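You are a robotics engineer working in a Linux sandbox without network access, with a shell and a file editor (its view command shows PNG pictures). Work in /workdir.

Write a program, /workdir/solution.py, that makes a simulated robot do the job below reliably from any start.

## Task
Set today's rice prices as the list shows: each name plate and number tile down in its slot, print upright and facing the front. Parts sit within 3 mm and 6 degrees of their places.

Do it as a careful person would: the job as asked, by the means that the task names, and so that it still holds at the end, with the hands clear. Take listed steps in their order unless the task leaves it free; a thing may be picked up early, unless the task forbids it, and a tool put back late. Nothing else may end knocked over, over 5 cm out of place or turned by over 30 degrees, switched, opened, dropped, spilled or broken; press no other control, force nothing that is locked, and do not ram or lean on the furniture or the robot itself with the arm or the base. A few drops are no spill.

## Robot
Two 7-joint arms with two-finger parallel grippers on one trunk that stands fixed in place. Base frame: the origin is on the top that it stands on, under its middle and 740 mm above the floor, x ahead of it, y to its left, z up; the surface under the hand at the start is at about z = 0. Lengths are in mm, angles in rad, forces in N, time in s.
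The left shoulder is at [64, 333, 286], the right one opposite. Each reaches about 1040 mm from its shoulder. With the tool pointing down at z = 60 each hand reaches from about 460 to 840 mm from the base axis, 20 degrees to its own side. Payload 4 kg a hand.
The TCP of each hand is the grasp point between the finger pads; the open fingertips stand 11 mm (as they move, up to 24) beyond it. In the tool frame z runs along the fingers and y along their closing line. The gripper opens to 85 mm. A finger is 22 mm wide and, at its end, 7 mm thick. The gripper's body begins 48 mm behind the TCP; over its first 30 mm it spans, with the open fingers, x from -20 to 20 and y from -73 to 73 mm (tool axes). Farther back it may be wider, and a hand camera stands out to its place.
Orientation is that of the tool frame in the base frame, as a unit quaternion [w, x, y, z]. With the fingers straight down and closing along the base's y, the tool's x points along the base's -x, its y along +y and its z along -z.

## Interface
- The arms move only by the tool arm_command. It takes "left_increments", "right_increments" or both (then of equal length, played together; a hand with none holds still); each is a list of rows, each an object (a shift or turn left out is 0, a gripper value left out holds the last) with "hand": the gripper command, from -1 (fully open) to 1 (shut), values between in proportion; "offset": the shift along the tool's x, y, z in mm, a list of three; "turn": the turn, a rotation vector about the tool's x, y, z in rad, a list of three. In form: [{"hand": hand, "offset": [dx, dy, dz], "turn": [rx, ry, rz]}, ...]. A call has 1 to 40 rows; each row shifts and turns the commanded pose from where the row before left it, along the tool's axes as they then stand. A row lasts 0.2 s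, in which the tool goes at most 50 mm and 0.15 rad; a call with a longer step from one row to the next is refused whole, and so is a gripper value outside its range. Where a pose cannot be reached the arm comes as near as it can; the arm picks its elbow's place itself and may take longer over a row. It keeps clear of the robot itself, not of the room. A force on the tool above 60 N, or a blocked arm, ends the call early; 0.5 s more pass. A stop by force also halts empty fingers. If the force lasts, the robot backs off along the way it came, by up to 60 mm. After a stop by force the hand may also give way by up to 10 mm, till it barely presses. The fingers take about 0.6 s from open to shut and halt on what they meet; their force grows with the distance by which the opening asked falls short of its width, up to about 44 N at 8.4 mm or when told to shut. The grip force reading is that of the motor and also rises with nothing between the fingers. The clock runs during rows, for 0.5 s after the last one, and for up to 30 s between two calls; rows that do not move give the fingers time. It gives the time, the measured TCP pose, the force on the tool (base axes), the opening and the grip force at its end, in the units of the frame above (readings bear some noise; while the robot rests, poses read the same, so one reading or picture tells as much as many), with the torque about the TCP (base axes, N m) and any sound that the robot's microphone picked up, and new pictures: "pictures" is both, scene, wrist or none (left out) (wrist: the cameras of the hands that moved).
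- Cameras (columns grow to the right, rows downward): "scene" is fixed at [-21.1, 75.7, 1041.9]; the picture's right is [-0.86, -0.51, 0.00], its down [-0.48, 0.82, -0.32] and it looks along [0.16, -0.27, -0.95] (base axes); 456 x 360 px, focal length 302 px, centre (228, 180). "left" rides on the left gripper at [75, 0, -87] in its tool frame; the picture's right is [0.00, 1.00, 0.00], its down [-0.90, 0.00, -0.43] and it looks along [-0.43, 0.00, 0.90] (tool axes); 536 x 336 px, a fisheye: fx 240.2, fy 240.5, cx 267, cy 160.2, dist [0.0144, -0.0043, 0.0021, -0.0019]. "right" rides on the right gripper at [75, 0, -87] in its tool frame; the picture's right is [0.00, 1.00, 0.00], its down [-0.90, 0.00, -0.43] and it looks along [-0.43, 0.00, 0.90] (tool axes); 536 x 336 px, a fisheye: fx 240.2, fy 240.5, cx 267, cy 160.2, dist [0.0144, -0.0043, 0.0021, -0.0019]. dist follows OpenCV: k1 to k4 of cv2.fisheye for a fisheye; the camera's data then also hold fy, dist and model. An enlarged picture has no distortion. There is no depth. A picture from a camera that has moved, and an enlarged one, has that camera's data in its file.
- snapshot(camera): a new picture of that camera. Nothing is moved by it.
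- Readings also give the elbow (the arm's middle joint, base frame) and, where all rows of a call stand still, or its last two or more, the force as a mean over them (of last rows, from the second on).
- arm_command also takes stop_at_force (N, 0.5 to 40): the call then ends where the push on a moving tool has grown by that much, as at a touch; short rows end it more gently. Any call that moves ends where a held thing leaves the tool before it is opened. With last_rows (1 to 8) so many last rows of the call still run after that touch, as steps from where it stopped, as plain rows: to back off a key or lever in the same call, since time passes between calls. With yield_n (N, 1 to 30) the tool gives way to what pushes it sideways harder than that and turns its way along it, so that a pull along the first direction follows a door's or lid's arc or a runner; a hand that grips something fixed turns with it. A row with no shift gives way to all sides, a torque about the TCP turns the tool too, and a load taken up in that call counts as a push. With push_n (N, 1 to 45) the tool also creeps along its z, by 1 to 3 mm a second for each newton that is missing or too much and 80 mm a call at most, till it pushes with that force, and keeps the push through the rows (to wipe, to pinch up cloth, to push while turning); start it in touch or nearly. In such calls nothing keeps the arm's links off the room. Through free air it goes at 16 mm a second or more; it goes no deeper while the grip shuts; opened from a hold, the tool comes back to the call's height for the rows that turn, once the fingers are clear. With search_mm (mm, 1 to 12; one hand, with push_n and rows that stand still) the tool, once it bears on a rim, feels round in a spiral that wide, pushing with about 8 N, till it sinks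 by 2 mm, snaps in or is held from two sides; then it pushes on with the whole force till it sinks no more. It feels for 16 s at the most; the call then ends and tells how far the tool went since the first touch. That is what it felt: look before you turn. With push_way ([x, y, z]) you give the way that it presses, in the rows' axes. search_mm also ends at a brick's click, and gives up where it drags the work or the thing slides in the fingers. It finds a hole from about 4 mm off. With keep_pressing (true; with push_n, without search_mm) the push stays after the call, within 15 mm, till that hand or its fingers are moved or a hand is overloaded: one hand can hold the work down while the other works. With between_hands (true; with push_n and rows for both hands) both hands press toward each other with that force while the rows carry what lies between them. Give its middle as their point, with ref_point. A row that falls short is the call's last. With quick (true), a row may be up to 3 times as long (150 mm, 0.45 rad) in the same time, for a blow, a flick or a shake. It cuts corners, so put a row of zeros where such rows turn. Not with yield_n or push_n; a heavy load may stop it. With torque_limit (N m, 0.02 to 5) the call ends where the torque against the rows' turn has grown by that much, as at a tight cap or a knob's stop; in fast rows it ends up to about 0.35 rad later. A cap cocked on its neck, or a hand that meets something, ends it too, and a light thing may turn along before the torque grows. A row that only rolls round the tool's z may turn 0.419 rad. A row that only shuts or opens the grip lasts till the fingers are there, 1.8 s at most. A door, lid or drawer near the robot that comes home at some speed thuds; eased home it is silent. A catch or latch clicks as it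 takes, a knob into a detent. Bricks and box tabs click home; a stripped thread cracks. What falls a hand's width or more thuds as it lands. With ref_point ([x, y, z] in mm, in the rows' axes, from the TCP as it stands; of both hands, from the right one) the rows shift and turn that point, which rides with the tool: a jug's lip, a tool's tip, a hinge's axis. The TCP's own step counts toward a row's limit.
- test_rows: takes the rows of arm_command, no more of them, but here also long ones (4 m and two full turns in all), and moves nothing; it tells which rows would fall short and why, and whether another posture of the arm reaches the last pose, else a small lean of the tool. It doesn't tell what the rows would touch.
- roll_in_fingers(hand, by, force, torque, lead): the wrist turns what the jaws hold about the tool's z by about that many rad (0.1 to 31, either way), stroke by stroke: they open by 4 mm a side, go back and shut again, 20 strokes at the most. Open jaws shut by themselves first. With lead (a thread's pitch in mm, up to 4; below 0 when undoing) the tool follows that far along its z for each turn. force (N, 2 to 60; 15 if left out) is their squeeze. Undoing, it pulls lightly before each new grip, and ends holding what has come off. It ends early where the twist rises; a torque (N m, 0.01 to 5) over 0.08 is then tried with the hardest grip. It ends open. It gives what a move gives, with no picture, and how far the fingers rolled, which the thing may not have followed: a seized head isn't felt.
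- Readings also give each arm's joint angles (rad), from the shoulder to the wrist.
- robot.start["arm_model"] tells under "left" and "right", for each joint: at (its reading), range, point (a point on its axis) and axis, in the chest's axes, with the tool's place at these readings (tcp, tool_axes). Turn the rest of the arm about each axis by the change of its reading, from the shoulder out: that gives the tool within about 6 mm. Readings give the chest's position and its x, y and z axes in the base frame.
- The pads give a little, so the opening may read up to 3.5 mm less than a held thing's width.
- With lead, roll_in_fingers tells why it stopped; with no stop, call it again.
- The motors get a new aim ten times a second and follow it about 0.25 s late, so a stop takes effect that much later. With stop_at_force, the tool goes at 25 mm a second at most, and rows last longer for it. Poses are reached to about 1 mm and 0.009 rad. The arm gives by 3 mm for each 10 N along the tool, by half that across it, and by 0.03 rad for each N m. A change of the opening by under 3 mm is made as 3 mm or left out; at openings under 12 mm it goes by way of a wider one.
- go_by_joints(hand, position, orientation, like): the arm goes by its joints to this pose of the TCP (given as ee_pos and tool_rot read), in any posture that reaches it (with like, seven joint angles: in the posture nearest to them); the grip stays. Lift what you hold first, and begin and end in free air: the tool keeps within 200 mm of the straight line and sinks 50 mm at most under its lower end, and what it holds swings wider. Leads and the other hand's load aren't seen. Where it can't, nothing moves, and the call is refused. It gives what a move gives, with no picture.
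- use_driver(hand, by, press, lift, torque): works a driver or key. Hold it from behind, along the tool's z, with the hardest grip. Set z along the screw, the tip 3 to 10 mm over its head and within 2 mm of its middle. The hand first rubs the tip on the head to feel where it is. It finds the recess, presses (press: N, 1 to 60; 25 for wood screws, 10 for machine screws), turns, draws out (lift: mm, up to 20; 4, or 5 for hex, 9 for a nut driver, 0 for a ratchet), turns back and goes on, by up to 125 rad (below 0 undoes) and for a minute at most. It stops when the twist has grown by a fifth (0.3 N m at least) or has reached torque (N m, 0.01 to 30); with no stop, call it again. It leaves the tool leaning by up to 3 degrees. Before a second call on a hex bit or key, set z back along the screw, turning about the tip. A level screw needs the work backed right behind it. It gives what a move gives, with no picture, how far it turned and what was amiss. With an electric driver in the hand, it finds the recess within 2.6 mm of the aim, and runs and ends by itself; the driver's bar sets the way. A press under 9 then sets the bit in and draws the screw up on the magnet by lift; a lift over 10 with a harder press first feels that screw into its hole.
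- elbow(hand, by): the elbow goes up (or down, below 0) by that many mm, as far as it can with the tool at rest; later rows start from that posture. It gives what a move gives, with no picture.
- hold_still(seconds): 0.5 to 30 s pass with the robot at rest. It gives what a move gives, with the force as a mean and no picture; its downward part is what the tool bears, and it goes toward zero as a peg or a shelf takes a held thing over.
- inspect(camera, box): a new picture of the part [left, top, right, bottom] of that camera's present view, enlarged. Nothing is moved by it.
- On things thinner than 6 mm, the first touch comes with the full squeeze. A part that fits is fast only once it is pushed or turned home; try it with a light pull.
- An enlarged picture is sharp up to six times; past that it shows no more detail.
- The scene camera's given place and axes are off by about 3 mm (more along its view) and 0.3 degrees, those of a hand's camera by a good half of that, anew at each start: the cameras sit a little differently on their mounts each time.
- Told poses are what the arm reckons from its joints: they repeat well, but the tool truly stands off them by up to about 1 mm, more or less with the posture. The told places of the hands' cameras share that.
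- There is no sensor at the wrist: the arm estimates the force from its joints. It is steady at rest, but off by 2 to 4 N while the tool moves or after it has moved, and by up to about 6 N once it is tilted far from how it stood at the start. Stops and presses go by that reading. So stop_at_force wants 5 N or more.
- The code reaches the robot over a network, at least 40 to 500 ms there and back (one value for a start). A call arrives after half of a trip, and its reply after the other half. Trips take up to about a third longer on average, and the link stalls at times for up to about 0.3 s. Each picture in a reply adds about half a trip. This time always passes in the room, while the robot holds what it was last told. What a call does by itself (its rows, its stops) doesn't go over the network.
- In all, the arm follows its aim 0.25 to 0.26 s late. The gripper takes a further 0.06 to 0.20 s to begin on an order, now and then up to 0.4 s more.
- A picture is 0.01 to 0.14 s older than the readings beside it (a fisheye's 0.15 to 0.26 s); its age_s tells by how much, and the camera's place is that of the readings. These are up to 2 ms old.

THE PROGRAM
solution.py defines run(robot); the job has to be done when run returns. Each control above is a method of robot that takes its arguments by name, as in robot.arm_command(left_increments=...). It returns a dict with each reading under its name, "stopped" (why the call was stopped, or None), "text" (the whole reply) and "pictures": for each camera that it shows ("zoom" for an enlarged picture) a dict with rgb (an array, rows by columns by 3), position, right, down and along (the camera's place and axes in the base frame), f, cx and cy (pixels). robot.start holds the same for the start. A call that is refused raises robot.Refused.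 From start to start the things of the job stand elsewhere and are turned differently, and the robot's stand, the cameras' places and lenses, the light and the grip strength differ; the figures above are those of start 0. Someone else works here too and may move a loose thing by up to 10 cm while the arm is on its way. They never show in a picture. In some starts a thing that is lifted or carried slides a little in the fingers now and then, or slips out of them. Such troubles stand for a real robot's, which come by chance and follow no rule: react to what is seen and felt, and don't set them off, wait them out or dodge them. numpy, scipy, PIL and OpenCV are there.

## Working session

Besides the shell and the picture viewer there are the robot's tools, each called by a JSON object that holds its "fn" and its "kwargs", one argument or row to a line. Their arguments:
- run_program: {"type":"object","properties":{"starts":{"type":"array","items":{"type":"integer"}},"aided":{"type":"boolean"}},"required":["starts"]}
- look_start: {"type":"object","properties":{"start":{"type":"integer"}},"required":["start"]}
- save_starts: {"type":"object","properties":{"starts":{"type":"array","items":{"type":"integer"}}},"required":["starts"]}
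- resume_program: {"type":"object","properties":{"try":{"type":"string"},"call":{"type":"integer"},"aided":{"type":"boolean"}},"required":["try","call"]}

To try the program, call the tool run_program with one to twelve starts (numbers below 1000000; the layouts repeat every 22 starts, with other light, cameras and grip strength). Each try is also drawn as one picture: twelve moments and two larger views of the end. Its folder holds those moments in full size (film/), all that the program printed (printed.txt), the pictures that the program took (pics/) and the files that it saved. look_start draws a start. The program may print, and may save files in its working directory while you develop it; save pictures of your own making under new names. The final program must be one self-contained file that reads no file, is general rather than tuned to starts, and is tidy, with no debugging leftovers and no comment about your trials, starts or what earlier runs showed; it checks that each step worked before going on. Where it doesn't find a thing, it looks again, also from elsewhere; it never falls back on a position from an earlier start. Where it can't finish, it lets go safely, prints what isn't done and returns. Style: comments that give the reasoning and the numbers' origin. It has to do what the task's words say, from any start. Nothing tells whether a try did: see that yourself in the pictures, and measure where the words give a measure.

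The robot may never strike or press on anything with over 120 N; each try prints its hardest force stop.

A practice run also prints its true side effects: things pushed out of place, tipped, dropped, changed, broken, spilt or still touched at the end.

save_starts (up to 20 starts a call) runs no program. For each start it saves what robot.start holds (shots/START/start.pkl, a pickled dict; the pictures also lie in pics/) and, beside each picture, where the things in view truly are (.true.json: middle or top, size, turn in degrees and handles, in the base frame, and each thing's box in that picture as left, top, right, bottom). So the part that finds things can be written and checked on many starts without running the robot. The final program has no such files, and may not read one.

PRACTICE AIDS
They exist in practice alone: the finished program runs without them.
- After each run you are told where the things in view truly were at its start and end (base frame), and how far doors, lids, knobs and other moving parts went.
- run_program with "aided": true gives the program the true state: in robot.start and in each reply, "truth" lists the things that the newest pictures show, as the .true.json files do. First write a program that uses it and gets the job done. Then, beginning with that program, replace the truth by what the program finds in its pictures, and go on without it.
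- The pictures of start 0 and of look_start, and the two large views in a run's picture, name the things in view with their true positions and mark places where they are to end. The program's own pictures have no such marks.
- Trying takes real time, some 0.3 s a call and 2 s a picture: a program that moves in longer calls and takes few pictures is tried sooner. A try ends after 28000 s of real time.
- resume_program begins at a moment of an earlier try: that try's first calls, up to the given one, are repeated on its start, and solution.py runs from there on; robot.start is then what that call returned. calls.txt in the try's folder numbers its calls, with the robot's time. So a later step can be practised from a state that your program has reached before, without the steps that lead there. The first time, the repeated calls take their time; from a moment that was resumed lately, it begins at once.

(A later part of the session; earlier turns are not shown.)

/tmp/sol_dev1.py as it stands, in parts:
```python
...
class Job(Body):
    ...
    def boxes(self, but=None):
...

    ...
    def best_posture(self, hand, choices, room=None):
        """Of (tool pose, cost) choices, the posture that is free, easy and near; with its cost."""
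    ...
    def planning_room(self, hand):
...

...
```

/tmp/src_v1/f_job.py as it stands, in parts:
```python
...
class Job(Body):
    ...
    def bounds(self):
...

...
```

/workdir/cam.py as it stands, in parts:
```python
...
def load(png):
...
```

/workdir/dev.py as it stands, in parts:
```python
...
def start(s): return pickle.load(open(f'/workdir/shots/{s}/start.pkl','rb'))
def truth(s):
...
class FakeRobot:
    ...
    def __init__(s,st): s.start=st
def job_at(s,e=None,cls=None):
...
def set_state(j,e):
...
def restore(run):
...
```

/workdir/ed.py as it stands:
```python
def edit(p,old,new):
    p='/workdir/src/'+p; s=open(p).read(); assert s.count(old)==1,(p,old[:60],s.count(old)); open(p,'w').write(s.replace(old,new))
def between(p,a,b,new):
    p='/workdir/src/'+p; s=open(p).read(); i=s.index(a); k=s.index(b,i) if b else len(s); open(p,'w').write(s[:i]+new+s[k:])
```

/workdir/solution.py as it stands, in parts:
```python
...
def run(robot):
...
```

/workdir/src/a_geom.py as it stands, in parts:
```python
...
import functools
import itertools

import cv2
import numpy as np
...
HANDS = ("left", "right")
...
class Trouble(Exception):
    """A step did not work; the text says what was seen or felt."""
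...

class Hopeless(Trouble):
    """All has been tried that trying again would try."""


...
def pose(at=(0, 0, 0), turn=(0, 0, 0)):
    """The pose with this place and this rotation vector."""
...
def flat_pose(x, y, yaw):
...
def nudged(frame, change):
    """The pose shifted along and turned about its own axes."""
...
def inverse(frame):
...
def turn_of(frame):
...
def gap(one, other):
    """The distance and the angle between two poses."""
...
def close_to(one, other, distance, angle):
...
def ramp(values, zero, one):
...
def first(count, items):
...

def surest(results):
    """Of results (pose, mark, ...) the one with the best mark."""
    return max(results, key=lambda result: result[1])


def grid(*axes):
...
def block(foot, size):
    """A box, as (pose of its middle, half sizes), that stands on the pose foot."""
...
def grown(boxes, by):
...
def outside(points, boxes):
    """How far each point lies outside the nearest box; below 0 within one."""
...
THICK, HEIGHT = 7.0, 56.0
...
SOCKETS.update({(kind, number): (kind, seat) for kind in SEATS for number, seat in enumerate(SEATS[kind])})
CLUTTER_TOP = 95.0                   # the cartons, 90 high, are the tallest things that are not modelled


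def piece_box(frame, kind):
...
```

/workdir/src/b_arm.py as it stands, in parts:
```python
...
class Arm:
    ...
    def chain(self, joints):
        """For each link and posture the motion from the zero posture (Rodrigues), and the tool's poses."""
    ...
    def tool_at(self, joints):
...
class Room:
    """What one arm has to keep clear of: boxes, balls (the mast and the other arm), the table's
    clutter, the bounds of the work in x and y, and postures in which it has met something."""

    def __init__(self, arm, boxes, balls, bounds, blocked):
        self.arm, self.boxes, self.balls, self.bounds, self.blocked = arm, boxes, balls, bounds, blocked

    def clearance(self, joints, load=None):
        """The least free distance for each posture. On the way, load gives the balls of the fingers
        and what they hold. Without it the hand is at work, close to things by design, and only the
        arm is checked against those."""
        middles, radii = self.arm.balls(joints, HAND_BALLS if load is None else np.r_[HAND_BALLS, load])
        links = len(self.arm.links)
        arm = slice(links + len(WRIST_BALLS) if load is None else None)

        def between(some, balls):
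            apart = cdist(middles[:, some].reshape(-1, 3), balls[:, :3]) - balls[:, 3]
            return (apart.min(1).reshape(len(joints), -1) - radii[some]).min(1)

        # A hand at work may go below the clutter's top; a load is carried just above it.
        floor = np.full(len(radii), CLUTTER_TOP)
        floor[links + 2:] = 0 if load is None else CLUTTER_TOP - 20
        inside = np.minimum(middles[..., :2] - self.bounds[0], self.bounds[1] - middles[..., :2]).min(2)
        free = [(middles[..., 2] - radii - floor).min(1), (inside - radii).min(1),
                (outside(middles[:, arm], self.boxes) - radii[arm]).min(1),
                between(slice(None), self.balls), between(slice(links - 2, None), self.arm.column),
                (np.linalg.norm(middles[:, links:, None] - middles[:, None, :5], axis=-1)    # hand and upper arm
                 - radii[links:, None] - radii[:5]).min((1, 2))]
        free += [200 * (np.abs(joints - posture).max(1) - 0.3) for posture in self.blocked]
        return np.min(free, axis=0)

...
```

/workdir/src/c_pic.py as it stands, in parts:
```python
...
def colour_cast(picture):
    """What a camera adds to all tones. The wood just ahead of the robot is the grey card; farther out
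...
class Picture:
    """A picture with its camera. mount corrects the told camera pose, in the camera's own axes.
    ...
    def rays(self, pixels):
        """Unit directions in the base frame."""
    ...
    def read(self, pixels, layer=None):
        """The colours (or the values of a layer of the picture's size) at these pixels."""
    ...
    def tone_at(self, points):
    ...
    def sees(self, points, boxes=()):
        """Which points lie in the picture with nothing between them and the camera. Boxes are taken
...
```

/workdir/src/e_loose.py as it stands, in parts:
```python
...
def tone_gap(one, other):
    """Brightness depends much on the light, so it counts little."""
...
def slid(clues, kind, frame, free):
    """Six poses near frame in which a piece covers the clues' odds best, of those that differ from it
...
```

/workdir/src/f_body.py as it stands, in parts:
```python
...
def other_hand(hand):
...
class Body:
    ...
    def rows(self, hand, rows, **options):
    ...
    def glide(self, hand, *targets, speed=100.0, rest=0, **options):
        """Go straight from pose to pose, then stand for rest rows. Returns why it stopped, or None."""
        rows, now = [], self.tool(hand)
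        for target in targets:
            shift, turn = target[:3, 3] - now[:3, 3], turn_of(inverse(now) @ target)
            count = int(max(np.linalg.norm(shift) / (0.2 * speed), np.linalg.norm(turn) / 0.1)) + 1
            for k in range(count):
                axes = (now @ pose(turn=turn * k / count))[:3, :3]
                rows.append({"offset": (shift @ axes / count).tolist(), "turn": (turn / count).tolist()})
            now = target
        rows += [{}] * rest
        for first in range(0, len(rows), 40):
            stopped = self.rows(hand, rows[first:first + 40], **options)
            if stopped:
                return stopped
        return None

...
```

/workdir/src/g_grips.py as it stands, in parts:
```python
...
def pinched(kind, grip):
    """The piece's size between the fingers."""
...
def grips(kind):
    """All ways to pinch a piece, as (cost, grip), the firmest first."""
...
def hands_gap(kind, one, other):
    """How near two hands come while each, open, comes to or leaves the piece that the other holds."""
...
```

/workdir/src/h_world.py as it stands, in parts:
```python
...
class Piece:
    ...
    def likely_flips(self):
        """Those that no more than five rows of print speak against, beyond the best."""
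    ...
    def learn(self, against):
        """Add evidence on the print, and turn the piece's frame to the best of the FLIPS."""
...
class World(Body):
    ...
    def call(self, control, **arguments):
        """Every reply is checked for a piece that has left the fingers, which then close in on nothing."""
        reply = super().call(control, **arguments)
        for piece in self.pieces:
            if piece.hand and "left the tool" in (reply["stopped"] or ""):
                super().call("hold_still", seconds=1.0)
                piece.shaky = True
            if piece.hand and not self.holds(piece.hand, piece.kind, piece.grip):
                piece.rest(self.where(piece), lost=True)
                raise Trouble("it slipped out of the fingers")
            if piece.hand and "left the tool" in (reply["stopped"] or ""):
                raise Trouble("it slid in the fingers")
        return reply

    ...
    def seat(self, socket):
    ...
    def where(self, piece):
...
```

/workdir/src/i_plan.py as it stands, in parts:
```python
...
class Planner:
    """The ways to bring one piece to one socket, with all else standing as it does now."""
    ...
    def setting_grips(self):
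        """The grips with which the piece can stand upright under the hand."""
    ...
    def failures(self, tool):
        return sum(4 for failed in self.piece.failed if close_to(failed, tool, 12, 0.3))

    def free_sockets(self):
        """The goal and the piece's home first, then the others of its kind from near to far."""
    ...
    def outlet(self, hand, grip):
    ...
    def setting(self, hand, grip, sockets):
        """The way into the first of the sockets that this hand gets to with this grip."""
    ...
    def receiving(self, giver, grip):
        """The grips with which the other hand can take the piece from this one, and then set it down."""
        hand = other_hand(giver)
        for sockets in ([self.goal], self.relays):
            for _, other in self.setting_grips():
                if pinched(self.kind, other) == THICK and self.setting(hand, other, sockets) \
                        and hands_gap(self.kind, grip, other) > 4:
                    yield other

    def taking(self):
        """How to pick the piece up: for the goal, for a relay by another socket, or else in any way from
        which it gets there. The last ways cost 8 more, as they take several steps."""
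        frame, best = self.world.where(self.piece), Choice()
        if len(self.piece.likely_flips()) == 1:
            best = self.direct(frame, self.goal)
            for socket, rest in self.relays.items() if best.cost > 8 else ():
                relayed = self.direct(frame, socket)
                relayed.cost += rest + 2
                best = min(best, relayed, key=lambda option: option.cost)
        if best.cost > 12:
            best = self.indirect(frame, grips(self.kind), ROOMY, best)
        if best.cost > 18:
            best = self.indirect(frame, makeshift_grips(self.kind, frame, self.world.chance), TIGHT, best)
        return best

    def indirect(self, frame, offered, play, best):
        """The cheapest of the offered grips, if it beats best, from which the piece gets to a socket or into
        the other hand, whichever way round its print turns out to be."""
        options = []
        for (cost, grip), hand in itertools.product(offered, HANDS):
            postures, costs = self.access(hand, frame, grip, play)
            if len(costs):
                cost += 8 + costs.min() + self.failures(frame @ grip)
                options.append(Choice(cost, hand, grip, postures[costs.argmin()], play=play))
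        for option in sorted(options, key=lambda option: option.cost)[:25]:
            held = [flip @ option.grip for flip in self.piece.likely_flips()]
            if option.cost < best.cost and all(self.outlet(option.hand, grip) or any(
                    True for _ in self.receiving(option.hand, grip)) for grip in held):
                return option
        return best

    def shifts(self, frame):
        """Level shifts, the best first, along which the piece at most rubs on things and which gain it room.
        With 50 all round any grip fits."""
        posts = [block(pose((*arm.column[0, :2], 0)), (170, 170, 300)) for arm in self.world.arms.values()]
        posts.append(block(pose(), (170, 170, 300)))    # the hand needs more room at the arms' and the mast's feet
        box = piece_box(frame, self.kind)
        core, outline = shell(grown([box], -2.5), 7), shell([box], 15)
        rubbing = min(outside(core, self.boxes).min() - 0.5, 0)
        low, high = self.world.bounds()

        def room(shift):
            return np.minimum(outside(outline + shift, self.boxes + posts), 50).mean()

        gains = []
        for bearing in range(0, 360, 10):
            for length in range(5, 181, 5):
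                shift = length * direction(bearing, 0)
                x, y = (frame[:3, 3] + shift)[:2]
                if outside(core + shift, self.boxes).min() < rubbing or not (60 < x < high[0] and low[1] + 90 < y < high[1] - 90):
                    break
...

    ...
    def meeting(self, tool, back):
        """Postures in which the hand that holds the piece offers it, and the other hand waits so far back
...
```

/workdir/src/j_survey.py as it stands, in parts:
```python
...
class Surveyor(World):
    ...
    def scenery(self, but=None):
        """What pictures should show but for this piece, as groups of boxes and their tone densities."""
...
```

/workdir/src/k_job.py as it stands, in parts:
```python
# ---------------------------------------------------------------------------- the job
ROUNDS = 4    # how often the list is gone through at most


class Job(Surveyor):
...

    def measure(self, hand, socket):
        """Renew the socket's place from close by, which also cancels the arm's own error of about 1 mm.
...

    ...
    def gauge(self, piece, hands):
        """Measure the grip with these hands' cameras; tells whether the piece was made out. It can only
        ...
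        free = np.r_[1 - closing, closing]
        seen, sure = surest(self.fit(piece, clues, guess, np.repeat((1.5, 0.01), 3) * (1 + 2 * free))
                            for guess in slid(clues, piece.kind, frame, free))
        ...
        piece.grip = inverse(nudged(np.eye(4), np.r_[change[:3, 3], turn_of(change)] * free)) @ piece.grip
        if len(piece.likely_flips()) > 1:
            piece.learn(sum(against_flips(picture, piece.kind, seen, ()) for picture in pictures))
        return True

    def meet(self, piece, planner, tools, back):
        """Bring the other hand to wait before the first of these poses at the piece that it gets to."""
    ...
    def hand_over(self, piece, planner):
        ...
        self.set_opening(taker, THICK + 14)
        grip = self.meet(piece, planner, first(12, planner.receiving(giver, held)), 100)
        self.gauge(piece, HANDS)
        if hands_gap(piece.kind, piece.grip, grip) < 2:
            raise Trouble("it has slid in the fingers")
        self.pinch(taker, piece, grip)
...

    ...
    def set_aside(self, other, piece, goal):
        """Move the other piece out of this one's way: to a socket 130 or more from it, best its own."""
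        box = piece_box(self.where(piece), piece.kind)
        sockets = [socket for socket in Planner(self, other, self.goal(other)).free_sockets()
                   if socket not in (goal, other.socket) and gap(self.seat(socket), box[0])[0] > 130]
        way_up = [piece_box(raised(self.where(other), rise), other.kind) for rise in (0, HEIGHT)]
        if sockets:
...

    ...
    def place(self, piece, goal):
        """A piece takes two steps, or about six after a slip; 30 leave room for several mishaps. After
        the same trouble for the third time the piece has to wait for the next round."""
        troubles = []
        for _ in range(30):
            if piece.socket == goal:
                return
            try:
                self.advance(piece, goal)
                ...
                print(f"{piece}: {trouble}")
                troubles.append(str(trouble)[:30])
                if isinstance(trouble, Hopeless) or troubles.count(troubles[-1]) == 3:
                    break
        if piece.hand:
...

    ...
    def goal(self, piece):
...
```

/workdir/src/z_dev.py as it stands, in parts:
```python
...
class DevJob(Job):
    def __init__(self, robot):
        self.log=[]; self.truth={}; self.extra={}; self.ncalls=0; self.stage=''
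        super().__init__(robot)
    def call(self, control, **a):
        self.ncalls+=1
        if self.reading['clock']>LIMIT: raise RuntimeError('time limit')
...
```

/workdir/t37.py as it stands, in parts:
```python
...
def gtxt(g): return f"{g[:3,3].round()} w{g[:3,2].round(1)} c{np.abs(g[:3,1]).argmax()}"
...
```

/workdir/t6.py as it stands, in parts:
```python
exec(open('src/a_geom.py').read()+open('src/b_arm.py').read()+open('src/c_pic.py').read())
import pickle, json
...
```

{"fn": "resume_program", "kwargs": {
  "try": "022_start34",
  "call": 886
}}

```text
start 34: the program ran to its end; ended at 2220 s after 2 calls; force stops 1, the hardest at 60 N; side effects: none; picture: runs/027_start34/film.png
truly, at the start (base frame, mm): red rice plate middle [329.0, 574.0, 48.0], turned -116.0 degrees; white rice plate middle [278.0, 598.0, 48.0], turned -116.0 degrees; brown rice plate middle [276.0, 466.0, 48.0], turned -116.0 degrees; sticky rice plate middle [226.0, 490.0, 48.0], turned -116.0 degrees; number five tile middle [231.0, 43.0, 48.0], turned -82.0 degrees; number two tile middle [182.0, 36.0, 48.0], turned -82.0 degrees; number four tile middle [132.0, 29.0, 48.0], turned -82.0 degrees; number four tile middle [241.0, -26.0, 48.0], turned -82.0 degrees; number eight tile middle [192.0, -33.0, 48.0], turned -82.0 degrees; number seven tile middle [143.0, -41.0, 48.0], turned -82.0 degrees; number six tile middle [252.0, -96.0, 48.0], turned -82.0 degrees; number six tile middle [153.0, -110.0, 48.0], turned -82.0 degrees; box lid middle [550.0, 546.0, 67.0], turned -103.0 degrees; rice price list middle [551.0, 196.0, 173.0], turned -93.0 degrees; left clip middle [572.0, 642.0, 53.0], turned to -0.0 degrees (shut 0.0, open 100.0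); right clip middle [528.0, 450.0, 53.0], turned to -0.0 degrees (shut 0.0, open 100.0)
truly, at the end (base frame, mm): red rice plate middle [295.0, 288.0, 122.0], turned -95.0 degrees; white rice plate middle [249.0, 291.0, 98.0], turned -94.0 degrees; brown rice plate middle [203.0, 296.0, 74.0], turned -95.0 degrees; sticky rice plate middle [157.0, 298.0, 50.0], turned -95.0 degrees; number five tile middle [241.0, 199.0, 98.0], turned -95.0 degrees; number two tile middle [145.0, 152.0, 50.0], turned -95.0 degrees; number four tile middle [190.0, 148.0, 74.0], turned -95.0 degrees; number four tile middle [236.0, 145.0, 98.0], turned -95.0 degrees; number eight tile middle [328.0, -54.0, 4.0], turned -146.0 degrees; number seven tile middle [147.0, 207.0, 50.0], turned -95.0 degrees; number six tile middle [287.0, 194.0, 122.0], turned -95.0 degrees; number six tile middle [164.0, 173.0, 42.0], turned 85.0 degrees; salt carton middle [414.0, -370.0, 45.0], turned -92.0 degrees
truly, parts that move: left clip turns from 0 (shut) to 100 (open) degrees: -0 at the start, -0 to -0 on the way, -0 at the end; right clip turns from 0 (shut) to 100 (open) degrees: -0 at the start, -0 to -0 on the way, -0 at the end
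stopped stopped (left hand): the force on the tool passed its limit at 60 N (the readings are from after the stop); the commanded pose is now the measured one
clock 2219.4
left_ee_pos [355.4, 139.2, 1211.0]
left_tool_rot [0.926, 0.169, 0.264, -0.21]
left_ft_force [-9.9, 2.6, -8.7]
left_wrist_torque [0.45, 0.33, 0.24]
left_gripper_width 82.0
left_grasp_force 0.1
left_joint angles [0.541, -0.021, 0.187, 0.641, 1.459, -0.26, 1.676]
left_elbow [56.7, 338.2, 707.0]
```

```bash
cd /workdir && rm view/a.png; python3 - <<'E'
import cv2,numpy as np
a=cv2.imread('runs/027_start34/left0.png'); b=cv2.imread('runs/027_start34/scene0.png')
a=cv2.resize(a,(574,360))
cv2.imwrite('view/a.png',np.hstack([a,b]))
E
```

```text
(no output)
```

View /workdir/view/a.png

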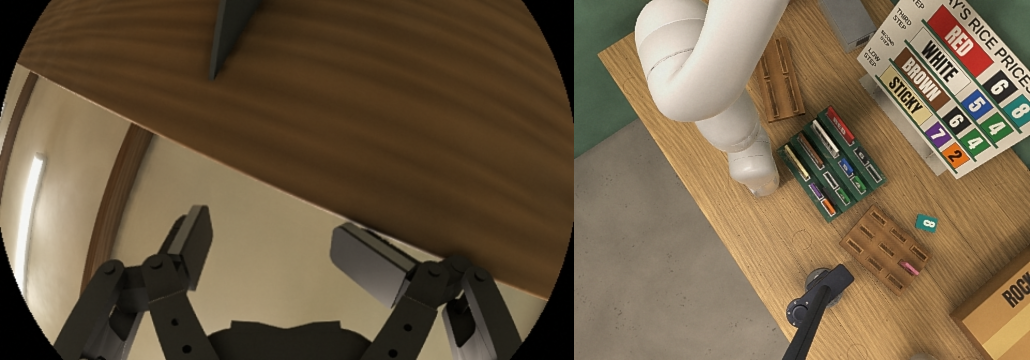

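```bash
cd /workdir && cat > t63.py <<'E'
from dev import *
p=Picture(pickle.load(open('runs/026_start34/r0.pkl','rb'))); l=Picture(pickle.load(open('runs/027_start34/left0.pkl','rb')))
for name,px in (('bracket low near',(745,252)),('bracket front near',(682,123)),('bracket back near',(765,170)),('bracket low far',(614,243)),('shelf corner',(555,170))):
    r=p.rays(np.array(px)/1.5)
    print(name,[(p.eye+r*(x-p.eye[0])/r[0]).round() for x in (400,600,700,750)])
for px in ((212,78),(20,65),(440,255)):
    r=l.rays(np.array(px)*336/360); print([(l.eye+r*(z-l.eye[2])/r[2]).round() for z in (1150,1200)],l.eye)
E
python3 t63.py
```

```text
bracket low near [array([ 400., -178.,  936.]), array([600., -28., 995.]), array([ 700.,   47., 1025.]), array([ 750.,   84., 1039.])]
bracket front near [array([ 400.,   46., 1204.]), array([ 600.,  290., 1376.]), array([ 700.,  413., 1462.]), array([ 750.,  474., 1505.])]
bracket back near [array([ 400., -192., 1065.]), array([ 600.,  -48., 1178.]), array([ 700.,   24., 1234.]), array([ 750.,   60., 1263.])]
bracket low far [array([400., 202., 932.]), array([600., 513., 989.]), array([ 700.,  668., 1017.]), array([ 750.,  746., 1031.])]
shelf corner [array([ 400.,  742., 1198.]), array([ 600., 1281., 1368.]), array([ 700., 1550., 1453.]), array([ 750., 1685., 1495.])]
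[array([ 390.,  112., 1150.]), array([ 405.,   70., 1200.])] [ 375.8  154.  1098.4]
[array([ 356.,  -76., 1150.]), array([ 336., -298., 1200.])] [ 375.8  154.  1098.4]
[array([ 378.,  177., 1150.]), array([ 380.,  200., 1200.])] [ 375.8  154.  1098.4]
```

```bash
cd /workdir && cp -r src keep/src_ctx8 && PYTHONPATH=/workdir python3 - <<'E'
from ed import *
edit('a_geom.py','''CLUTTER_TOP = 95.0                   # the cartons, 90 high, are the tallest things that are not modelled
''','''CLUTTER_TOP = 95.0                   # the cartons, 90 high, are the tallest things that are not modelled
CEILING = 1000.0                     # a shelf hangs over the table, and its brackets reach down to 1020
''')
edit('a_geom.py','''class Hopeless(Trouble):''','''class Slip(Trouble):
    """A piece slid in the fingers or out of them. That comes by chance, so the same step may work next time."""


class Hopeless(Trouble):''')
edit('b_arm.py','''    """What one arm has to keep clear of: boxes, balls (the mast and the other arm), the table's
    clutter, the bounds of the work in x and y, and postures in which it has met something."""''',
'''    """What one arm has to keep clear of: boxes, balls (the mast and the other arm), the table's clutter,
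    the ceiling, the bounds of the work in x and y, and postures in which it has met something."""''')
edit('b_arm.py','CLUTTER_TOP - 20','CLUTTER_TOP - 10')
edit('b_arm.py','''        free = [(middles[..., 2] - radii - floor).min(1), (inside - radii).min(1),
                (outside(middles[:, arm], self.boxes) - radii[arm]).min(1),''',
'''        inside = np.minimum(inside, np.minimum(middles[..., 2] - floor, CEILING - middles[..., 2]))
        free = [(inside - radii).min(1), (outside(middles[:, arm], self.boxes) - radii[arm]).min(1),''')
edit('h_world.py','raise Trouble("it slipped out','raise Slip("it slipped out')
edit('h_world.py','raise Trouble("it slid in','raise Slip("it slid in')

between('k_job.py','''        seen, sure = surest(self.fit(piece, clues, guess, np.repeat''','''        if len(piece.likely_flips()) > 1:
            piece.learn(sum''','''
        def slide(seen):
            change = inverse(frame) @ seen
            return np.r_[change[:3, 3], turn_of(change)] * free

        # Seen edge on, a piece fits many poses nearly alike. So each mm of sliding, or of turning
        # at 30 from the middle, has to better the mark by 0.012.
        fits = [self.fit(piece, clues, guess, np.repeat((1.5, 0.01), 3) * (1 + 2 * free))
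                for guess in [frame] + slid(clues, piece.kind, frame, free)]
        seen, sure = max(fits, key=lambda fit: fit[1] - 0.012 * np.linalg.norm(slide(fit[0]) * np.repeat((1, 30), 3)))
        if sure < FAINT:
            return False
        piece.grip = inverse(nudged(np.eye(4), slide(seen))) @ piece.grip
''')
edit('k_job.py','''        grip = self.meet(piece, planner, first(12, planner.receiving(giver, held)), 100)
        self.gauge(piece, HANDS)
        if hands_gap(piece.kind, piece.grip, grip) < 2:
''','''        offered = itertools.chain(first(12, planner.receiving(giver, held)), first(12, planner.returning(giver, held)))
        grip = self.meet(piece, planner, offered, 100)
        self.gauge(piece, HANDS)
        if hands_gap(piece.kind, piece.grip, grip) < 2:
            piece.shaky = True
''')
edit('k_job.py','''        """Move the other piece out of this one's way: to a socket 130 or more from it, best its own."""
        box = piece_box(self.where(piece), piece.kind)
        sockets = [socket for socket in Planner(self, other, self.goal(other)).free_sockets()
                   if socket not in (goal, other.socket) and gap(self.seat(socket), box[0])[0] > 130]
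''','''        """Move the other piece to a socket that is a hand's width, 130, from this one and from its goal."""
        box = piece_box(self.where(piece), piece.kind)
        sockets = [socket for socket in Planner(self, other, self.goal(other)).free_sockets() if socket != other.socket
                   and all(gap(self.seat(socket), frame)[0] > 130 for frame in (box[0], self.seat(goal)))]
''')
edit('k_job.py','''        """A piece takes two steps, or about six after a slip; 30 leave room for several mishaps. After
        the same trouble for the third time the piece has to wait for the next round."""
        troubles = []
        for _ in range(30):''','''        """A piece takes two steps, or about six after a slip; 40 leave room for several mishaps. After
        the same trouble for the third time the piece has to wait for the next round."""
        troubles = []
        for _ in range(40):''')
edit('k_job.py','''                troubles.append(str(trouble)[:30])
                if isinstance(trouble, Hopeless) or troubles.count(troubles[-1]) == 3:
''','''                troubles += [] if isinstance(trouble, Slip) else [str(trouble)[:30]]
                if isinstance(trouble, Hopeless) or troubles.count(str(trouble)[:30]) == 3:
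''')
edit('i_plan.py','''    def taking(self):''','''    def returning(self, giver, grip):
        """The grips with which the other hand can take the piece only to give it back in a better grip."""
        for _, other in grips(self.kind):
            if pinched(self.kind, other) == THICK and hands_gap(self.kind, grip, other) > 4 \\
                    and some(self.receiving(other_hand(giver), other)):
                yield other

    def onward(self, hand, grip):
        """The added cost of going on from this grip: 5 if the piece has to change hands twice."""
        if self.outlet(hand, grip) or some(self.receiving(hand, grip)):
            return 0
        return 5 if some(self.returning(hand, grip)) else np.inf

    def taking(self):''')
between('i_plan.py','''            held = [flip @ option.grip for flip''','''    def shifts(''','''            if option.cost < best.cost:
                option.cost += max(self.onward(option.hand, flip @ option.grip) for flip in self.piece.likely_flips())
                best = min(best, option, key=lambda option: option.cost)
        return best

''')
edit('a_geom.py','''def surest(results):''','''def some(items):
    return any(True for _ in items)


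def surest(results):''')
edit('i_plan.py','''        return sum(4 for failed in self.piece.failed if close_to(failed, tool, 12, 0.3))
''','''        """The cost of being like grips that have failed: 2 for the same place and way, 2 more for the same roll."""
        return sum(2 + 2 * close_to(failed, tool, 12, 0.3) for failed in self.piece.failed if gap(failed, tool)[0] < 25
                   and np.all(np.abs(np.diag(inverse(failed) @ tool)) > 0.9))
''')
E
grep -n "\bsome\b" src/*.py
```

```text
src/a_geom.py:123:def some(items):
src/b_arm.py:160:        def between(some, balls):
src/b_arm.py:161:            apart = cdist(middles[:, some].reshape(-1, 3), balls[:, :3]) - balls[:, 3]
src/b_arm.py:162:            return (apart.min(1).reshape(len(joints), -1) - radii[some]).min(1)
src/d_fit.py:108:            total += np.concatenate([seen.support(some @ slopes, fine / 2)
src/d_fit.py:109:                                     for some in np.array_split(tries, len(tries) // 2000 + 1)])
src/i_plan.py:130:                    and some(self.receiving(other_hand(giver), other)):
src/i_plan.py:135:        if self.outlet(hand, grip) or some(self.receiving(hand, grip)):
src/i_plan.py:137:        return 5 if some(self.returning(hand, grip)) else np.inf
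src/j_survey.py:200:        it slipped, and where its colour shows from above. It may fly and bounce some 300 far, rarely more."""
src/j_survey.py:220:            for some in (pictures, pictures[-2:]):
src/j_survey.py:221:                scores = agreement(self.clues(piece, some), places)
```

```bash
cd /workdir && PYTHONPATH=/workdir python3 - <<'E'
from ed import *
edit('a_geom.py','def some(items):','def not_empty(items):')
s=open('/workdir/src/i_plan.py').read().replace(' some(self.',' not_empty(self.'); open('/workdir/src/i_plan.py','w').write(s)
edit('f_body.py','''        for first in range(0, len(rows), 40):
            stopped = self.rows(hand, rows[first:first + 40], **options)''','''        for begin in range(0, len(rows), 40):
            stopped = self.rows(hand, rows[begin:begin + 40], **options)''')
edit('i_plan.py','''        for sockets in ([self.goal], self.relays):
            for _, other in self.setting_grips():
                if pinched(self.kind, other) == THICK and self.setting(hand, other, sockets) \\
                        and hands_gap(self.kind, grip, other) > 4:
                    yield other
''','''        for relayed, (_, other) in itertools.product((False, True), self.setting_grips()):
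            if pinched(self.kind, other) == THICK and self.setting(hand, other, self.relays if relayed else [self.goal]) \\
                    and hands_gap(self.kind, grip, other) > 4:
                yield other
''')
edit('i_plan.py','''"""The cost of being like grips that have failed: 2 for the same place and way, 2 more for the same roll."""''',
'''"""The cost for each failed grip that this one is like: 4, or 2 if only roughly or with the hand turned round."""''')
E
sed -n 60,255p src/d_fit.py
```

```text
    def support(self, shifts, blur=0.0):
        """The points' edge strengths at these shifts, summed by their shares; blur is in mm."""
        strength = self.strength
        if blur:
            strength = gaussian_filter1d(strength, max(0.3, blur * self.typical / self.pitch), axis=1)
        index = np.rint((shifts - self.offsets[0]) / self.pitch).astype(int)
        return strength[np.arange(len(strength)), np.clip(index, 0, len(self.offsets) - 1)] @ self.share

    def lock(self, frame, within):
        """Tie each point to the strongest edge near where the pose puts it."""
        away = (self.offsets - self.shift(frame)[:, None]) / np.maximum(within * self.scale, 1.5)[:, None]
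        step, rows = self.step, np.arange(len(self.step))
        peaks = np.zeros(step.shape, bool)
        peaks[:, 1:-1] = (step[:, 1:-1] > step[:, :-2]) & (step[:, 1:-1] >= step[:, 2:])
        merit = peaks * self.strength * np.exp(-away ** 2 / 2)
        best = np.clip(merit.argmax(1), 1, step.shape[1] - 2)
        before, at, after = step[rows, best - 1], step[rows, best], step[rows, best + 1]
        part = np.clip((before - after) / np.minimum(2 * (before - 2 * at + after), -1e-6), -0.5, 0.5)
        self.found = self.offsets[best] + part * self.pitch
        self.weight = self.strength[rows, best] * (merit[rows, best] > 0.1)

    def misfit(self, frame, camera=None, firm=False):
        """Residuals in units of the edges' noise (1 px); unless firm, strays are flattened."""
        error = self.shift(frame, camera) - self.found
        return self.weight * (error if firm else np.sign(error) * np.sqrt(np.log1p(error ** 2)))


class Model:
    """A rigid thing: its boxes, which hide its own far edges, its edges, and its half size."""

    def __init__(self, boxes, edges, lever):
        self.boxes, self.edges, self.lever = boxes, edges, lever

    def sight(self, pictures, frame, reach, others):
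        return [Sighting(picture, self.edges, frame, placed(frame, self.boxes) + list(others), reach)
                for picture in pictures]

    def align(self, pictures, frame, spans, others=()):
        """Try all poses within spans (shifts along and turns about the model's own axes) and
        return the one whose edges the pictures show best. The other boxes hide edges."""
        sizes = np.array(spans) * np.repeat((1, self.lever), 3)
        fine = max(sizes.max() / 9, 0.5)
        tries = grid(*[np.linspace(-span, span, 2 * int(np.ceil(size / fine)) + 1) for span, size in zip(spans, sizes)])
        total = -1e-6 * np.abs(tries).sum(1)    # where nothing is seen, the pose stays
        for seen in self.sight(pictures, frame, np.linalg.norm(sizes), others):
            small = np.diag((0.5, 0.5, 0.5, 0.005, 0.005, 0.005))
            slopes = np.array([seen.shift(nudged(frame, change)) / change.max() for change in small])
            total += np.concatenate([seen.support(some @ slopes, fine / 2)
                                     for some in np.array_split(tries, len(tries) // 2000 + 1)])
        return nudged(frame, tries[total.argmax()])

    def polish(self, pictures, frame, freedom, others=()):
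        """Least squares on the nearest edges; freedom is how far each of the six directions may
        be expected to move. Returns the pose and the edges' mean strength, from 0 to 1."""
        freedom, change = np.array(freedom, float), np.zeros(6)
        for within in (1.2, 0.6):
            now = nudged(frame, change * freedom)
            sightings = self.sight(pictures, now, 3.0, others)
            for seen in sightings:
                seen.lock(now, within)
            change = least_squares(lambda c: np.concatenate(
                [seen.misfit(nudged(frame, c * freedom)) for seen in sightings] + [c]), change, max_nfev=25).x
        frame = nudged(frame, change * freedom)
        support = sum(seen.support(seen.shift(frame)) for seen in sightings)
        return frame, support / max(sum(seen.share.sum() for seen in sightings), 1.5)


def piece_model(kind):
    """A piece's edges are rounded, which makes it look 0.2 smaller all round."""
    box, = grown([piece_box(np.eye(4), kind)], -0.2)
    return Model([box], Edges(box_lines(box), 4), np.linalg.norm(box[1]))


# ---------------------------------------------------------------------------- finding board, holders and list
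def layers(picture):
    """For each pixel how much it looks like each kind of surface, from its tone against the table's."""
    light, red, yellow = np.moveaxis(picture.tones() - WOOD, -1, 0)
    foreign = ramp(np.hypot(red - 0.04, 0.8 * yellow), 0.14, 0.26)
    green = ramp(red, -0.30, -0.42) * ramp(yellow, -0.65, -0.5)
    return {"green": green, "wood": 1 - foreign, "foreign": foreign,
            "brown": (1 - foreign) * ramp(red * 3 - light, 0.1, 0.45),
            "paper": ramp(light, -0.1, 0.15) * ramp(yellow, -0.1, -0.2) * ramp(red, -0.45, -0.35)}


def border(length, depth):
    return Edges(ring(top_corners(block(pose(), (length, depth, 0)))), 24).points


class Thing(Model):
    """A model that stands on the table, with marks (layer, weight, points) that say what its
    surfaces and surroundings look like."""

    def __init__(self, boxes, edges, lever, marks):
        super().__init__(boxes, edges, lever)
        self.marks = marks

    def guesses(self, pictures, middle, extent, yaw_span, others):
        """The best six poses for the marks, on a 4 mm and 3 degree grid about the pose middle."""
        cell, pad = 4.0, 70    # the pad is wider than any thing's half
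        shape = (2 * np.array(extent) / cell).astype(int) + 1
        corner = middle[:2, 3] - extent
        table = np.stack(np.meshgrid(*[corner[i] + (np.arange(shape[i] + 2 * pad) - pad) * cell for i in (0, 1)],
                                     indexing="ij"), -1)
        maps = {}
        for picture in pictures:
            look, clear = layers(picture), (picture.render()[1] >= 0).astype(np.float32)
            for z in {z for _, _, points in self.marks for z in points[:, 2]}:
                pixels = picture.project(np.dstack([table, np.full(table.shape[:2], z)]))
                shown = picture.read(pixels, clear)
                for layer in {layer for layer, _, points in self.marks if z in points[:, 2]}:
                    maps[layer, z] = maps.get((layer, z), 0) + (picture.read(pixels, look[layer]) - 0.5) * shown
        yaws = yaw_of(middle) + np.radians(np.arange(-yaw_span, yaw_span + 1, 3))
        scores = np.zeros((len(yaws), *shape), np.float32)
        for score, yaw in zip(scores, yaws):
            for layer, weight, points in self.marks:
                cells = np.rint(apply(flat_pose(0, 0, yaw), points)[:, :2] / cell).astype(int) + pad
                for (i, j), z in zip(cells, points[:, 2]):
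                    score += maps[layer, z][i:i + shape[0], j:j + shape[1]] * np.float32(weight / len(points))
        # No thing's middle can be within 40 of another thing, unless that is as small as a piece.
        large = [box for box in others if box[1].max() > 60]
        scores[:, outside(np.dstack([table, np.full(table.shape[:2], 10)])[pad:-pad, pad:-pad], large) < 40] = -np.inf
        found = []
        for _ in range(6):
            k, i, j = np.unravel_index(scores.argmax(), scores.shape)
            found.append(flat_pose(*(corner + cell * np.array([i, j])), yaws[k]))
            scores[max(k - 2, 0):k + 3, max(i - 3, 0):i + 4, max(j - 3, 0):j + 4] = -np.inf
        return found

    def likeness(self, pictures, frame, others):
        """How well the visible marks agree with the pictures: 1 for all, 0 for no better than chance."""
        total = 0.0
        looks = [layers(picture) for picture in pictures]
        for layer, weight, points in self.marks:
            points = apply(frame, points)
            hiding = list(others) + ([] if layer == "foreign" else placed(frame, self.boxes))
            values = np.concatenate([picture.read(picture.project(points), look[layer])[picture.sees(points, hiding)]
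                                     for picture, look in zip(pictures, looks)])
            total += weight * (2 * values - 1).sum() / max(len(values), len(points) / 4)
        return total / sum(abs(weight) for _, weight, _ in self.marks)

    def settle(self, pictures, frame, span, others=()):
        """The pose on the table, within span of the given one, at which the edges fit; and how well."""
        frame = flat_pose(*frame[:2, 3], yaw_of(frame))
        while span > 2:
            frame = self.align(pictures, frame, (span, span, 0, 0, 0, span / self.lever), others)
            span /= 3
        return self.polish(pictures, frame, (2, 2, 0.3, 0, 0, 0.02), others)

    def find(self, pictures, middle, extent, yaw_span, others):
        """The best pose in this part of the table, and a mark from 0 to 1 for how sure it is."""
        results = []
        for guess in [middle] + self.guesses(pictures, middle, extent, yaw_span, others):
            frame, support = self.settle(pictures, guess, 10, others)
            results.append((frame, np.sqrt(support * max(self.likeness(pictures, frame, others), 0))))
        return surest(results)


def board_thing(filled):
    """The green board with its white rims, and pieces in the slots whose numbers are in filled."""
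    treads = np.concatenate([grid(np.linspace(-112, 112, 15), (y - 15, y + 14), [z]) for y, z in TREADS])
    rims = Edges([line for box in RIM_BOXES for line in ring(top_corners(box))], 8, bright=True)
    marks = [("green", 2, treads), ("green", -1, border(BOARD_WIDTH + 50, 4 * STEP_RUN + 50))]
    return Thing(BODIES["board"] + [piece_box(SLOTS[i][1], SLOTS[i][0]) for i in filled], rims, 130, marks)


def holder_thing(kind, filled):
    """A brown holder with pieces in the seats whose numbers are in filled. A knocked piece may lean by
    12 degrees in its seat, so the pieces' edges count only where there are enough to outvote one."""
    length, depth, top = BASES[kind]
    pieces = [box for i in filled for box in placed(SEATS[kind][i], piece_model(kind).boxes)]
    empty = [box for i, box in enumerate(SEAT_BOXES[kind]) if i not in filled]
    lines = [line for box in BODIES[kind][:1] + (pieces if len(pieces) > 2 else []) for line in box_lines(box)]
    lines += [line for box in empty + grown(empty, (-4, -4, 0)) for line in ring(top_corners(box))]    # 4 mm walls
    rows = np.array(SEAT_ROWS[kind][1])
    lanes = np.r_[(rows[1:] + rows[:-1]) / 2, 8 - depth / 2, depth / 2 - 8]
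    around = border(length + 24, depth + 24)
    marks = [("brown", 1, grid(np.linspace(8 - length / 2, length / 2 - 8, 14), lanes, [top])),
             ("brown", -0.7, around), ("wood", 0.5, around)]
    if filled:
        body = grid(np.arange(8 - SIZE[kind][0] / 2, SIZE[kind][0] / 2, 12), [0], (8, 24))
        marks.append(("foreign", min(1.0, 0.2 * len(filled)), np.concatenate([apply(box[0], body) for box in pieces])))
    return Thing(BODIES[kind] + pieces, Edges(lines, 8), 120, marks)


def list_thing():
    """White paper between the coloured cells, and a green bar under each row."""
    outlines = [(-210, 210, 0, 300)] + CELLS + [(-138, 201, bottom - 7.5, bottom) for _, _, bottom, _ in CELLS[::3]]
    lines = [line for a, b, c, d in outlines for line in ring(on_sheet([(a, c), (b, c), (b, d), (a, d)]))]
    heights = 41 + 65 * np.arange(4)
    marks = [("paper", 2, on_sheet(grid((-205, -140, -133, 54, 126, 195, 203), heights))),
             ("paper", -1, on_sheet(grid((71, 77, 108, 114, 139, 145, 176, 182), heights))),
             ("green", 0.7, on_sheet(grid(np.linspace(-130, 195, 10), heights - 30)))]
    return Thing(LIST_BOXES[:1], Edges(lines, 16), 220, marks)
```

```bash
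cd /workdir && PYTHONPATH=/workdir python3 - <<'E'
from ed import *
between('k_job.py','''    def lay_down(self, piece):''','''        choices = [(cost, pose(spot''','''    def bare_spots(self, piece):
        """Places on the table, and costs that are low where nothing stands within 90: no known thing or lost
        piece, and in each picture of the overview only wood of an even tone. A carton's is like it, but uneven."""
        spots = grid(np.arange(140, 440, 20), np.arange(*self.bounds()[:, 1], 20), [0])
        around = (spots[:, None] + grid(np.arange(-90, 91, 15), np.arange(-90, 91, 15), [0])).reshape(-1, 3)
        lost = [piece_box(other.frame, other.kind) for other in self.pieces if other.lost]
        known = grown(sum(self.first_scenery[0], []), 10)
        total = views = 0
        for picture in self.overview:
            seen = picture.sees(around, known).reshape(len(spots), -1)
            tone = picture.tone_at(around).reshape(len(spots), -1, 3)
            mean = (tone * seen[..., None]).sum(1, keepdims=True) / (seen.sum(1)[:, None, None] + 1e-9)
            uneven = np.linalg.norm(tone - mean, axis=2) + tone_gap(mean, WOOD)
            total, views = total + (uneven * seen).mean(1), views + seen.mean(1)
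        unevenness = (total + 0.1) / (views + 0.2)    # a place that is hardly seen counts as uneven
        return spots, 30 * unevenness + 20 * ramp(outside(spots, self.boxes(but=piece) + lost), 90, 0)

    def lay_down(self, piece):
        """Lower the piece onto a bare place on the table, best a near one."""
        hand, (spots, costs) = piece.hand, self.bare_spots(piece)
        costs += np.abs(spots[:, 1] - self.where(piece)[1, 3]) / 400
''')
E
cat > t64.py <<'E'
from dev import *
B=pickle.load(open('boards.pkl','rb')); print(type(B),len(B))
def clutter(s):
    T={}
    for r in range(s%22,88,22):
        for c in CAMERAS:
            for t in json.load(open(f'/workdir/shots/{r}/pics/000_{c}.true.json'))['things']:
                if 'size' in t and not any(k in t['name'] for k in('plate','tile','list')): T[t['name']]=t
    return {n:block(flat_pose(*t['centre'][:2],np.radians(t['yaw'])),(*t['size'][:2],50)) for n,t in T.items()}
for s in list(range(20))+list(range(22,42)):
    j=job_at(s); j.frames=truth(s); j.frames['board']=B[s%22] if np.shape(B[s%22])==(4,4) else B[s%22][0]
    j.overview=[j.picture(c,j.robot.start['pictures'][c]) for c in CAMERAS]
    for p in j.overview: p.cast=colour_cast(p)
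    j.first_scenery=j.scenery(); spots,costs=j.bare_spots(j.pieces[0]); C=clutter(s); out=[]
    for h in HANDS:
        c=costs+np.abs(spots[:,1])/400
        choices = [(cost, pose(spot + 220 * UP, (0, 0, roll)) @ pose(turn=(0, np.pi, 0))) for cost, spot in zip(c, spots) for roll in np.arange(4) * np.pi / 2]
        cost,q=j.best_posture(h,choices,j.planning_room(h)); p=j.arms[h].tool_at(q)[:3,3]*(1,1,0)
        out.append(f"{p[:2].round()} c{cost:.1f} clutter {outside(p,list(C.values())) if C else 999:.0f} known {outside(p,j.boxes()):.0f}")
    print(s,out,flush=True)
E
OMP_NUM_THREADS=1 timeout 550 python3 t64.py
```

```text
<class 'dict'> 20
0 ['[400. 114.] c4.6 clutter 138 known 124', '[400. 114.] c4.6 clutter 138 known 124']
1 ['[420.  40.] c4.1 clutter 128 known 135', '[420.  40.] c4.0 clutter 128 known 135']
2 ['[360. -85.] c4.8 clutter 611 known 90', '[360. -85.] c4.6 clutter 611 known 90']Traceback (most recent call last):
  File "/workdir/t64.py", line 14, in <module>
    j.first_scenery=j.scenery(); spots,costs=j.bare_spots(j.pieces[0]); C=clutter(s); out=[]
                    ~~~~~~~~~^^
  File "<string>", line 1849, in scenery
KeyError: 'list'
```

```bash
cd /workdir && python3 - <<'E'
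s=open('t64.py').read()
s=s.replace("j.frames=truth(s);","j.frames={k:v for r in range(s%22,88,22) for k,v in truth(r).items()}; j.frames.setdefault('list',flat_pose(560,B[s%22][1,3],-1.57));")
open('t64.py','w').write(s)
E
OMP_NUM_THREADS=1 timeout 570 python3 t64.py
```

```text
<class 'dict'> 20
0 ['[400. 114.] c4.6 clutter 138 known 124', '[400. 114.] c4.6 clutter 138 known 124']
1 ['[420.  40.] c4.1 clutter 128 known 135', '[420.  40.] c4.0 clutter 128 known 135']
2 ['[360. -85.] c4.8 clutter 611 known 90', '[360. -85.] c4.6 clutter 611 known 90']
3 ['[400.  41.] c4.3 clutter 91 known 114', '[400.  41.] c4.4 clutter 91 known 114']
4 ['[400.  64.] c4.1 clutter 101 known 143', '[400.  64.] c4.2 clutter 101 known 143']
5 ['[420.  -6.] c3.9 clutter 121 known 103', '[420.  -6.] c3.9 clutter 121 known 103']
6 ['[420.  -9.] c3.6 clutter 95 known 165', '[420.  11.] c3.7 clutter 98 known 157']
7 ['[400. 108.] c4.1 clutter 110 known 123', '[400. 108.] c4.1 clutter 110 known 123']
8 ['[400. 141.] c4.7 clutter 139 known 127', '[400. 141.] c4.7 clutter 139 known 127']
9 ['[400.  36.] c3.9 clutter 98 known 115', '[400.  36.] c4.0 clutter 98 known 115']
10 ['[420.  72.] c4.2 clutter 105 known 126', '[420.  72.] c4.2 clutter 105 known 126']
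11 ['[420. 103.] c4.2 clutter 499 known 126', '[360. 103.] c4.2 clutter 496 known 128']
12 ['[400. -85.] c4.1 clutter 554 known 120', '[380. -45.] c3.9 clutter 519 known 95']
13 ['[ 420. -126.] c5.5 clutter 94 known 94', '[ 420. -126.] c5.3 clutter 94 known 94']
14 ['[420.  63.] c4.1 clutter 416 known 116', '[420.  63.] c4.1 clutter 416 known 116']
15 ['[420.  28.] c4.1 clutter 107 known 114', '[420.  48.] c4.4 clutter 111 known 132']
16 ['[420.  28.] c3.5 clutter 103 known 111', '[420.  48.] c3.7 clutter 99 known 129']
17 ['[420. 129.] c4.0 clutter 94 known 180', '[420. 129.] c4.0 clutter 94 known 180']
18 ['[420.  28.] c3.6 clutter 116 known 134', '[420.  28.] c3.5 clutter 116 known 134']
19 ['[400.   7.] c3.9 clutter 116 known 145', '[400.   7.] c4.6 clutter 116 known 145']
22 ['[420.  94.] c4.4 clutter 121 known 107', '[420.  94.] c4.4 clutter 121 known 107']
23 ['[420.  40.] c4.3 clutter 128 known 135', '[420. 100.] c4.3 clutter 132 known 150']
24 ['[360. -85.] c5.0 clutter 611 known 90', '[360. -85.] c4.8 clutter 611 known 90']
25 ['[400.  41.] c3.7 clutter 91 known 114', '[400.  41.] c3.8 clutter 91 known 114']
26 ['[400.  44.] c3.9 clutter 102 known 125', '[400.  64.] c3.9 clutter 101 known 143']
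27 ['[420.  14.] c3.7 clutter 125 known 111', '[420.  14.] c3.7 clutter 125 known 111']
28 ['[420. -29.] c3.8 clutter 93 known 147', '[420. -29.] c3.9 clutter 93 known 147']
29 ['[420. 128.] c3.8 clutter 89 known 146', '[420. 128.] c3.8 clutter 89 known 146']
30 ['[420. 141.] c4.9 clutter 119 known 124', '[420. 141.] c4.9 clutter 119 known 124']
31 ['[400.  56.] c4.1 clutter 98 known 114', '[400.  56.] c4.1 clutter 98 known 114']
32 ['[420.  32.] c4.7 clutter 100 known 108', '[420.  32.] c4.7 clutter 100 known 108']
33 ['[380.  83.] c4.5 clutter 476 known 128', '[380. 103.] c4.5 clutter 496 known 144']
34 ['[400. -85.] c4.0 clutter 554 known 120', '[400. -65.] c3.8 clutter 534 known 101']
35 ['[ 420. -126.] c4.7 clutter 94 known 94', '[ 420. -126.] c4.4 clutter 94 known 94']
36 ['[420.  63.] c4.3 clutter 416 known 116', '[420.  63.] c4.3 clutter 416 known 116']
37 ['[420. 108.] c4.5 clutter 122 known 167', '[420. 108.] c4.4 clutter 122 known 167']
38 ['[420.  28.] c3.9 clutter 103 known 111', '[420.  68.] c4.0 clutter 98 known 148']
39 ['[380. 109.] c4.0 clutter 130 known 136', '[380. 109.] c3.9 clutter 130 known 136']
40 ['[420.   8.] c3.3 clutter 113 known 128', '[420.   8.] c3.5 clutter 113 known 128']
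41 ['[420.   7.] c3.4 clutter 96 known 137', '[420.   7.] c3.4 clutter 96 known 137']
```

```bash
cd /workdir && PYTHONPATH=/workdir python3 - <<'E'
from ed import *
edit('a_geom.py','import itertools\n','import itertools\nimport time\n')
edit('k_job.py','''ROUNDS = 4    # how often the list is gone through at most
''','''ROUNDS = 4            # how often the list is gone through at most
PATIENCE = 20000.0    # real seconds after which no more steps are begun; the robot is stopped after 28000
''')
edit('k_job.py','''    def measure(self, hand, socket):''','''    def __init__(self, robot):
        super().__init__(robot)
        self.deadline = time.monotonic() + PATIENCE

    def measure(self, hand, socket):''')
edit('k_job.py','''            if piece.socket == goal:
                return
''','''            if piece.socket == goal or time.monotonic() > self.deadline:
                break
''')
E
cat > t65.py <<'E'
from dev import *
import t37
j,L=restore('022_start37'); set_state(j,L[119]); piece=j.pieces[7]; frame=j.where(piece)
t=time.time(); P=Planner(j,piece,j.goal(piece)); c=P.taking(); print(c.cost,c.hand,t37.gtxt(c.grip),time.time()-t)
piece.hand,piece.grip=c.hand,c.grip
for k in range(3):
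    P=Planner(j,piece,j.goal(piece)); o=P.outlet(piece.hand,piece.grip)
    if o: print('outlet',o.socket,time.time()-t); break
    for n,g in enumerate(itertools.chain(first(12, P.receiving(piece.hand,piece.grip)), first(12, P.returning(piece.hand,piece.grip)))):
        m=P.meeting(g,100)
        if m[0] is not None: break
    print(n,t37.gtxt(g),m[0] is not None,time.time()-t); piece.hand,piece.grip=other_hand(piece.hand),g
E
head -20 t37.py | cut -c1-200; OMP_NUM_THREADS=1 timeout 570 python3 t65.py
```

```text
# planning for the recorded drops
from dev import *
order=[1,5,7,3,6,4,0,10,11,2,12,8]
def put_arm(j,hand,q):
    T=j.arms[hand].tool_at(q); j.reading[hand+'_joint angles']=q; j.reading[hand+'_ee_pos']=T[:3,3]; j.reading[hand+'_tool_rot']=np.roll(Rotation.from_matrix(T[:3,:3]).as_quat(),1)
def gtxt(g): return f"{g[:3,3].round()} w{g[:3,2].round(1)} c{np.abs(g[:3,1]).argmax()}"
def snap(piece,frame):
    corners = shell([piece_box(frame, piece.kind)], 100)
    if corners[:, 2].max() < THICK + 3 and abs(frame[2, 1]) > 0.995:
        x, y = unit(frame[:3, 0] * (1, 1, 0)), np.sign(frame[2, 1]) * UP
        frame = pose_of_axes((*frame[:2, 3], THICK / 2), x, y, np.cross(x, y))
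    return frame
def plan(j,piece,goal):
    t=time.time(); txt=[]
    try:
        for step in range(6):
            P=Planner(j,piece,goal)
            if not piece.hand:
                c=P.taking()
                if not c:
20.31246868484103 right [  1. -20.   0.] w[0.3 1.  0. ] c2 180.1195170879364
0 [28.  0.  0.] w[-1.  0.  0.] c1 True 213.05488324165344
0 [-4.  0. 36.] w[-0.3  0.  -0.9] c1 True 233.93065357208252
outlet ('tile', 0) 254.51738452911377
```

```bash
cd /workdir && cat > t66.py <<'E'
from dev import *
import t37,cProfile,pstats
j,L=restore('022_start37'); set_state(j,L[119]); piece=j.pieces[7]; frame=j.where(piece)
P=Planner(j,piece,j.goal(piece)); cProfile.run('c=P.taking()','/tmp/prof'); pstats.Stats('/tmp/prof').sort_stats('cumtime').print_stats(16)
E
OMP_NUM_THREADS=1 timeout 570 python3 t66.py | cut -c1-130 | tail -24
```

```text
         80993502 function calls (80898358 primitive calls) in 205.963 seconds

   Ordered by: cumulative time
   List reduced from 223 to 16 due to restriction <16>

   ncalls  tottime  percall  cumtime  percall filename:lineno(function)
        1    0.000    0.000  205.963  205.963 {built-in method builtins.exec}
        1    0.000    0.000  205.963  205.963 <string>:1(<module>)
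        1    0.000    0.000  205.963  205.963 <string>:1560(taking)
        2    0.003    0.002  178.157   89.078 <string>:1576(indirect)
2265/2161    0.003    0.000  174.379    0.081 {built-in method builtins.max}
95059/516    0.078    0.000  174.377    0.338 {built-in method builtins.any}
       30    0.000    0.000  174.377    5.813 <string>:1587(<genexpr>)
       15    0.000    0.000  174.376   11.625 <string>:1554(onward)
   271/30    0.001    0.000  174.376    5.813 <string>:124(not_empty)
   301/45    0.001    0.000  174.376    3.875 <string>:125(<genexpr>)
       30    0.014    0.000  170.465    5.682 <string>:1547(returning)
      271    0.273    0.001  154.479    0.570 <string>:1539(receiving)
    37805    0.091    0.000  145.459    0.004 {built-in method builtins.min}
    36669    0.060    0.000  141.564    0.004 <string>:1209(hands_gap)
   110007    0.484    0.000  141.418    0.001 <string>:1211(<genexpr>)
  1522851  104.743    0.000  137.562    0.000 <string>:159(outside)
```

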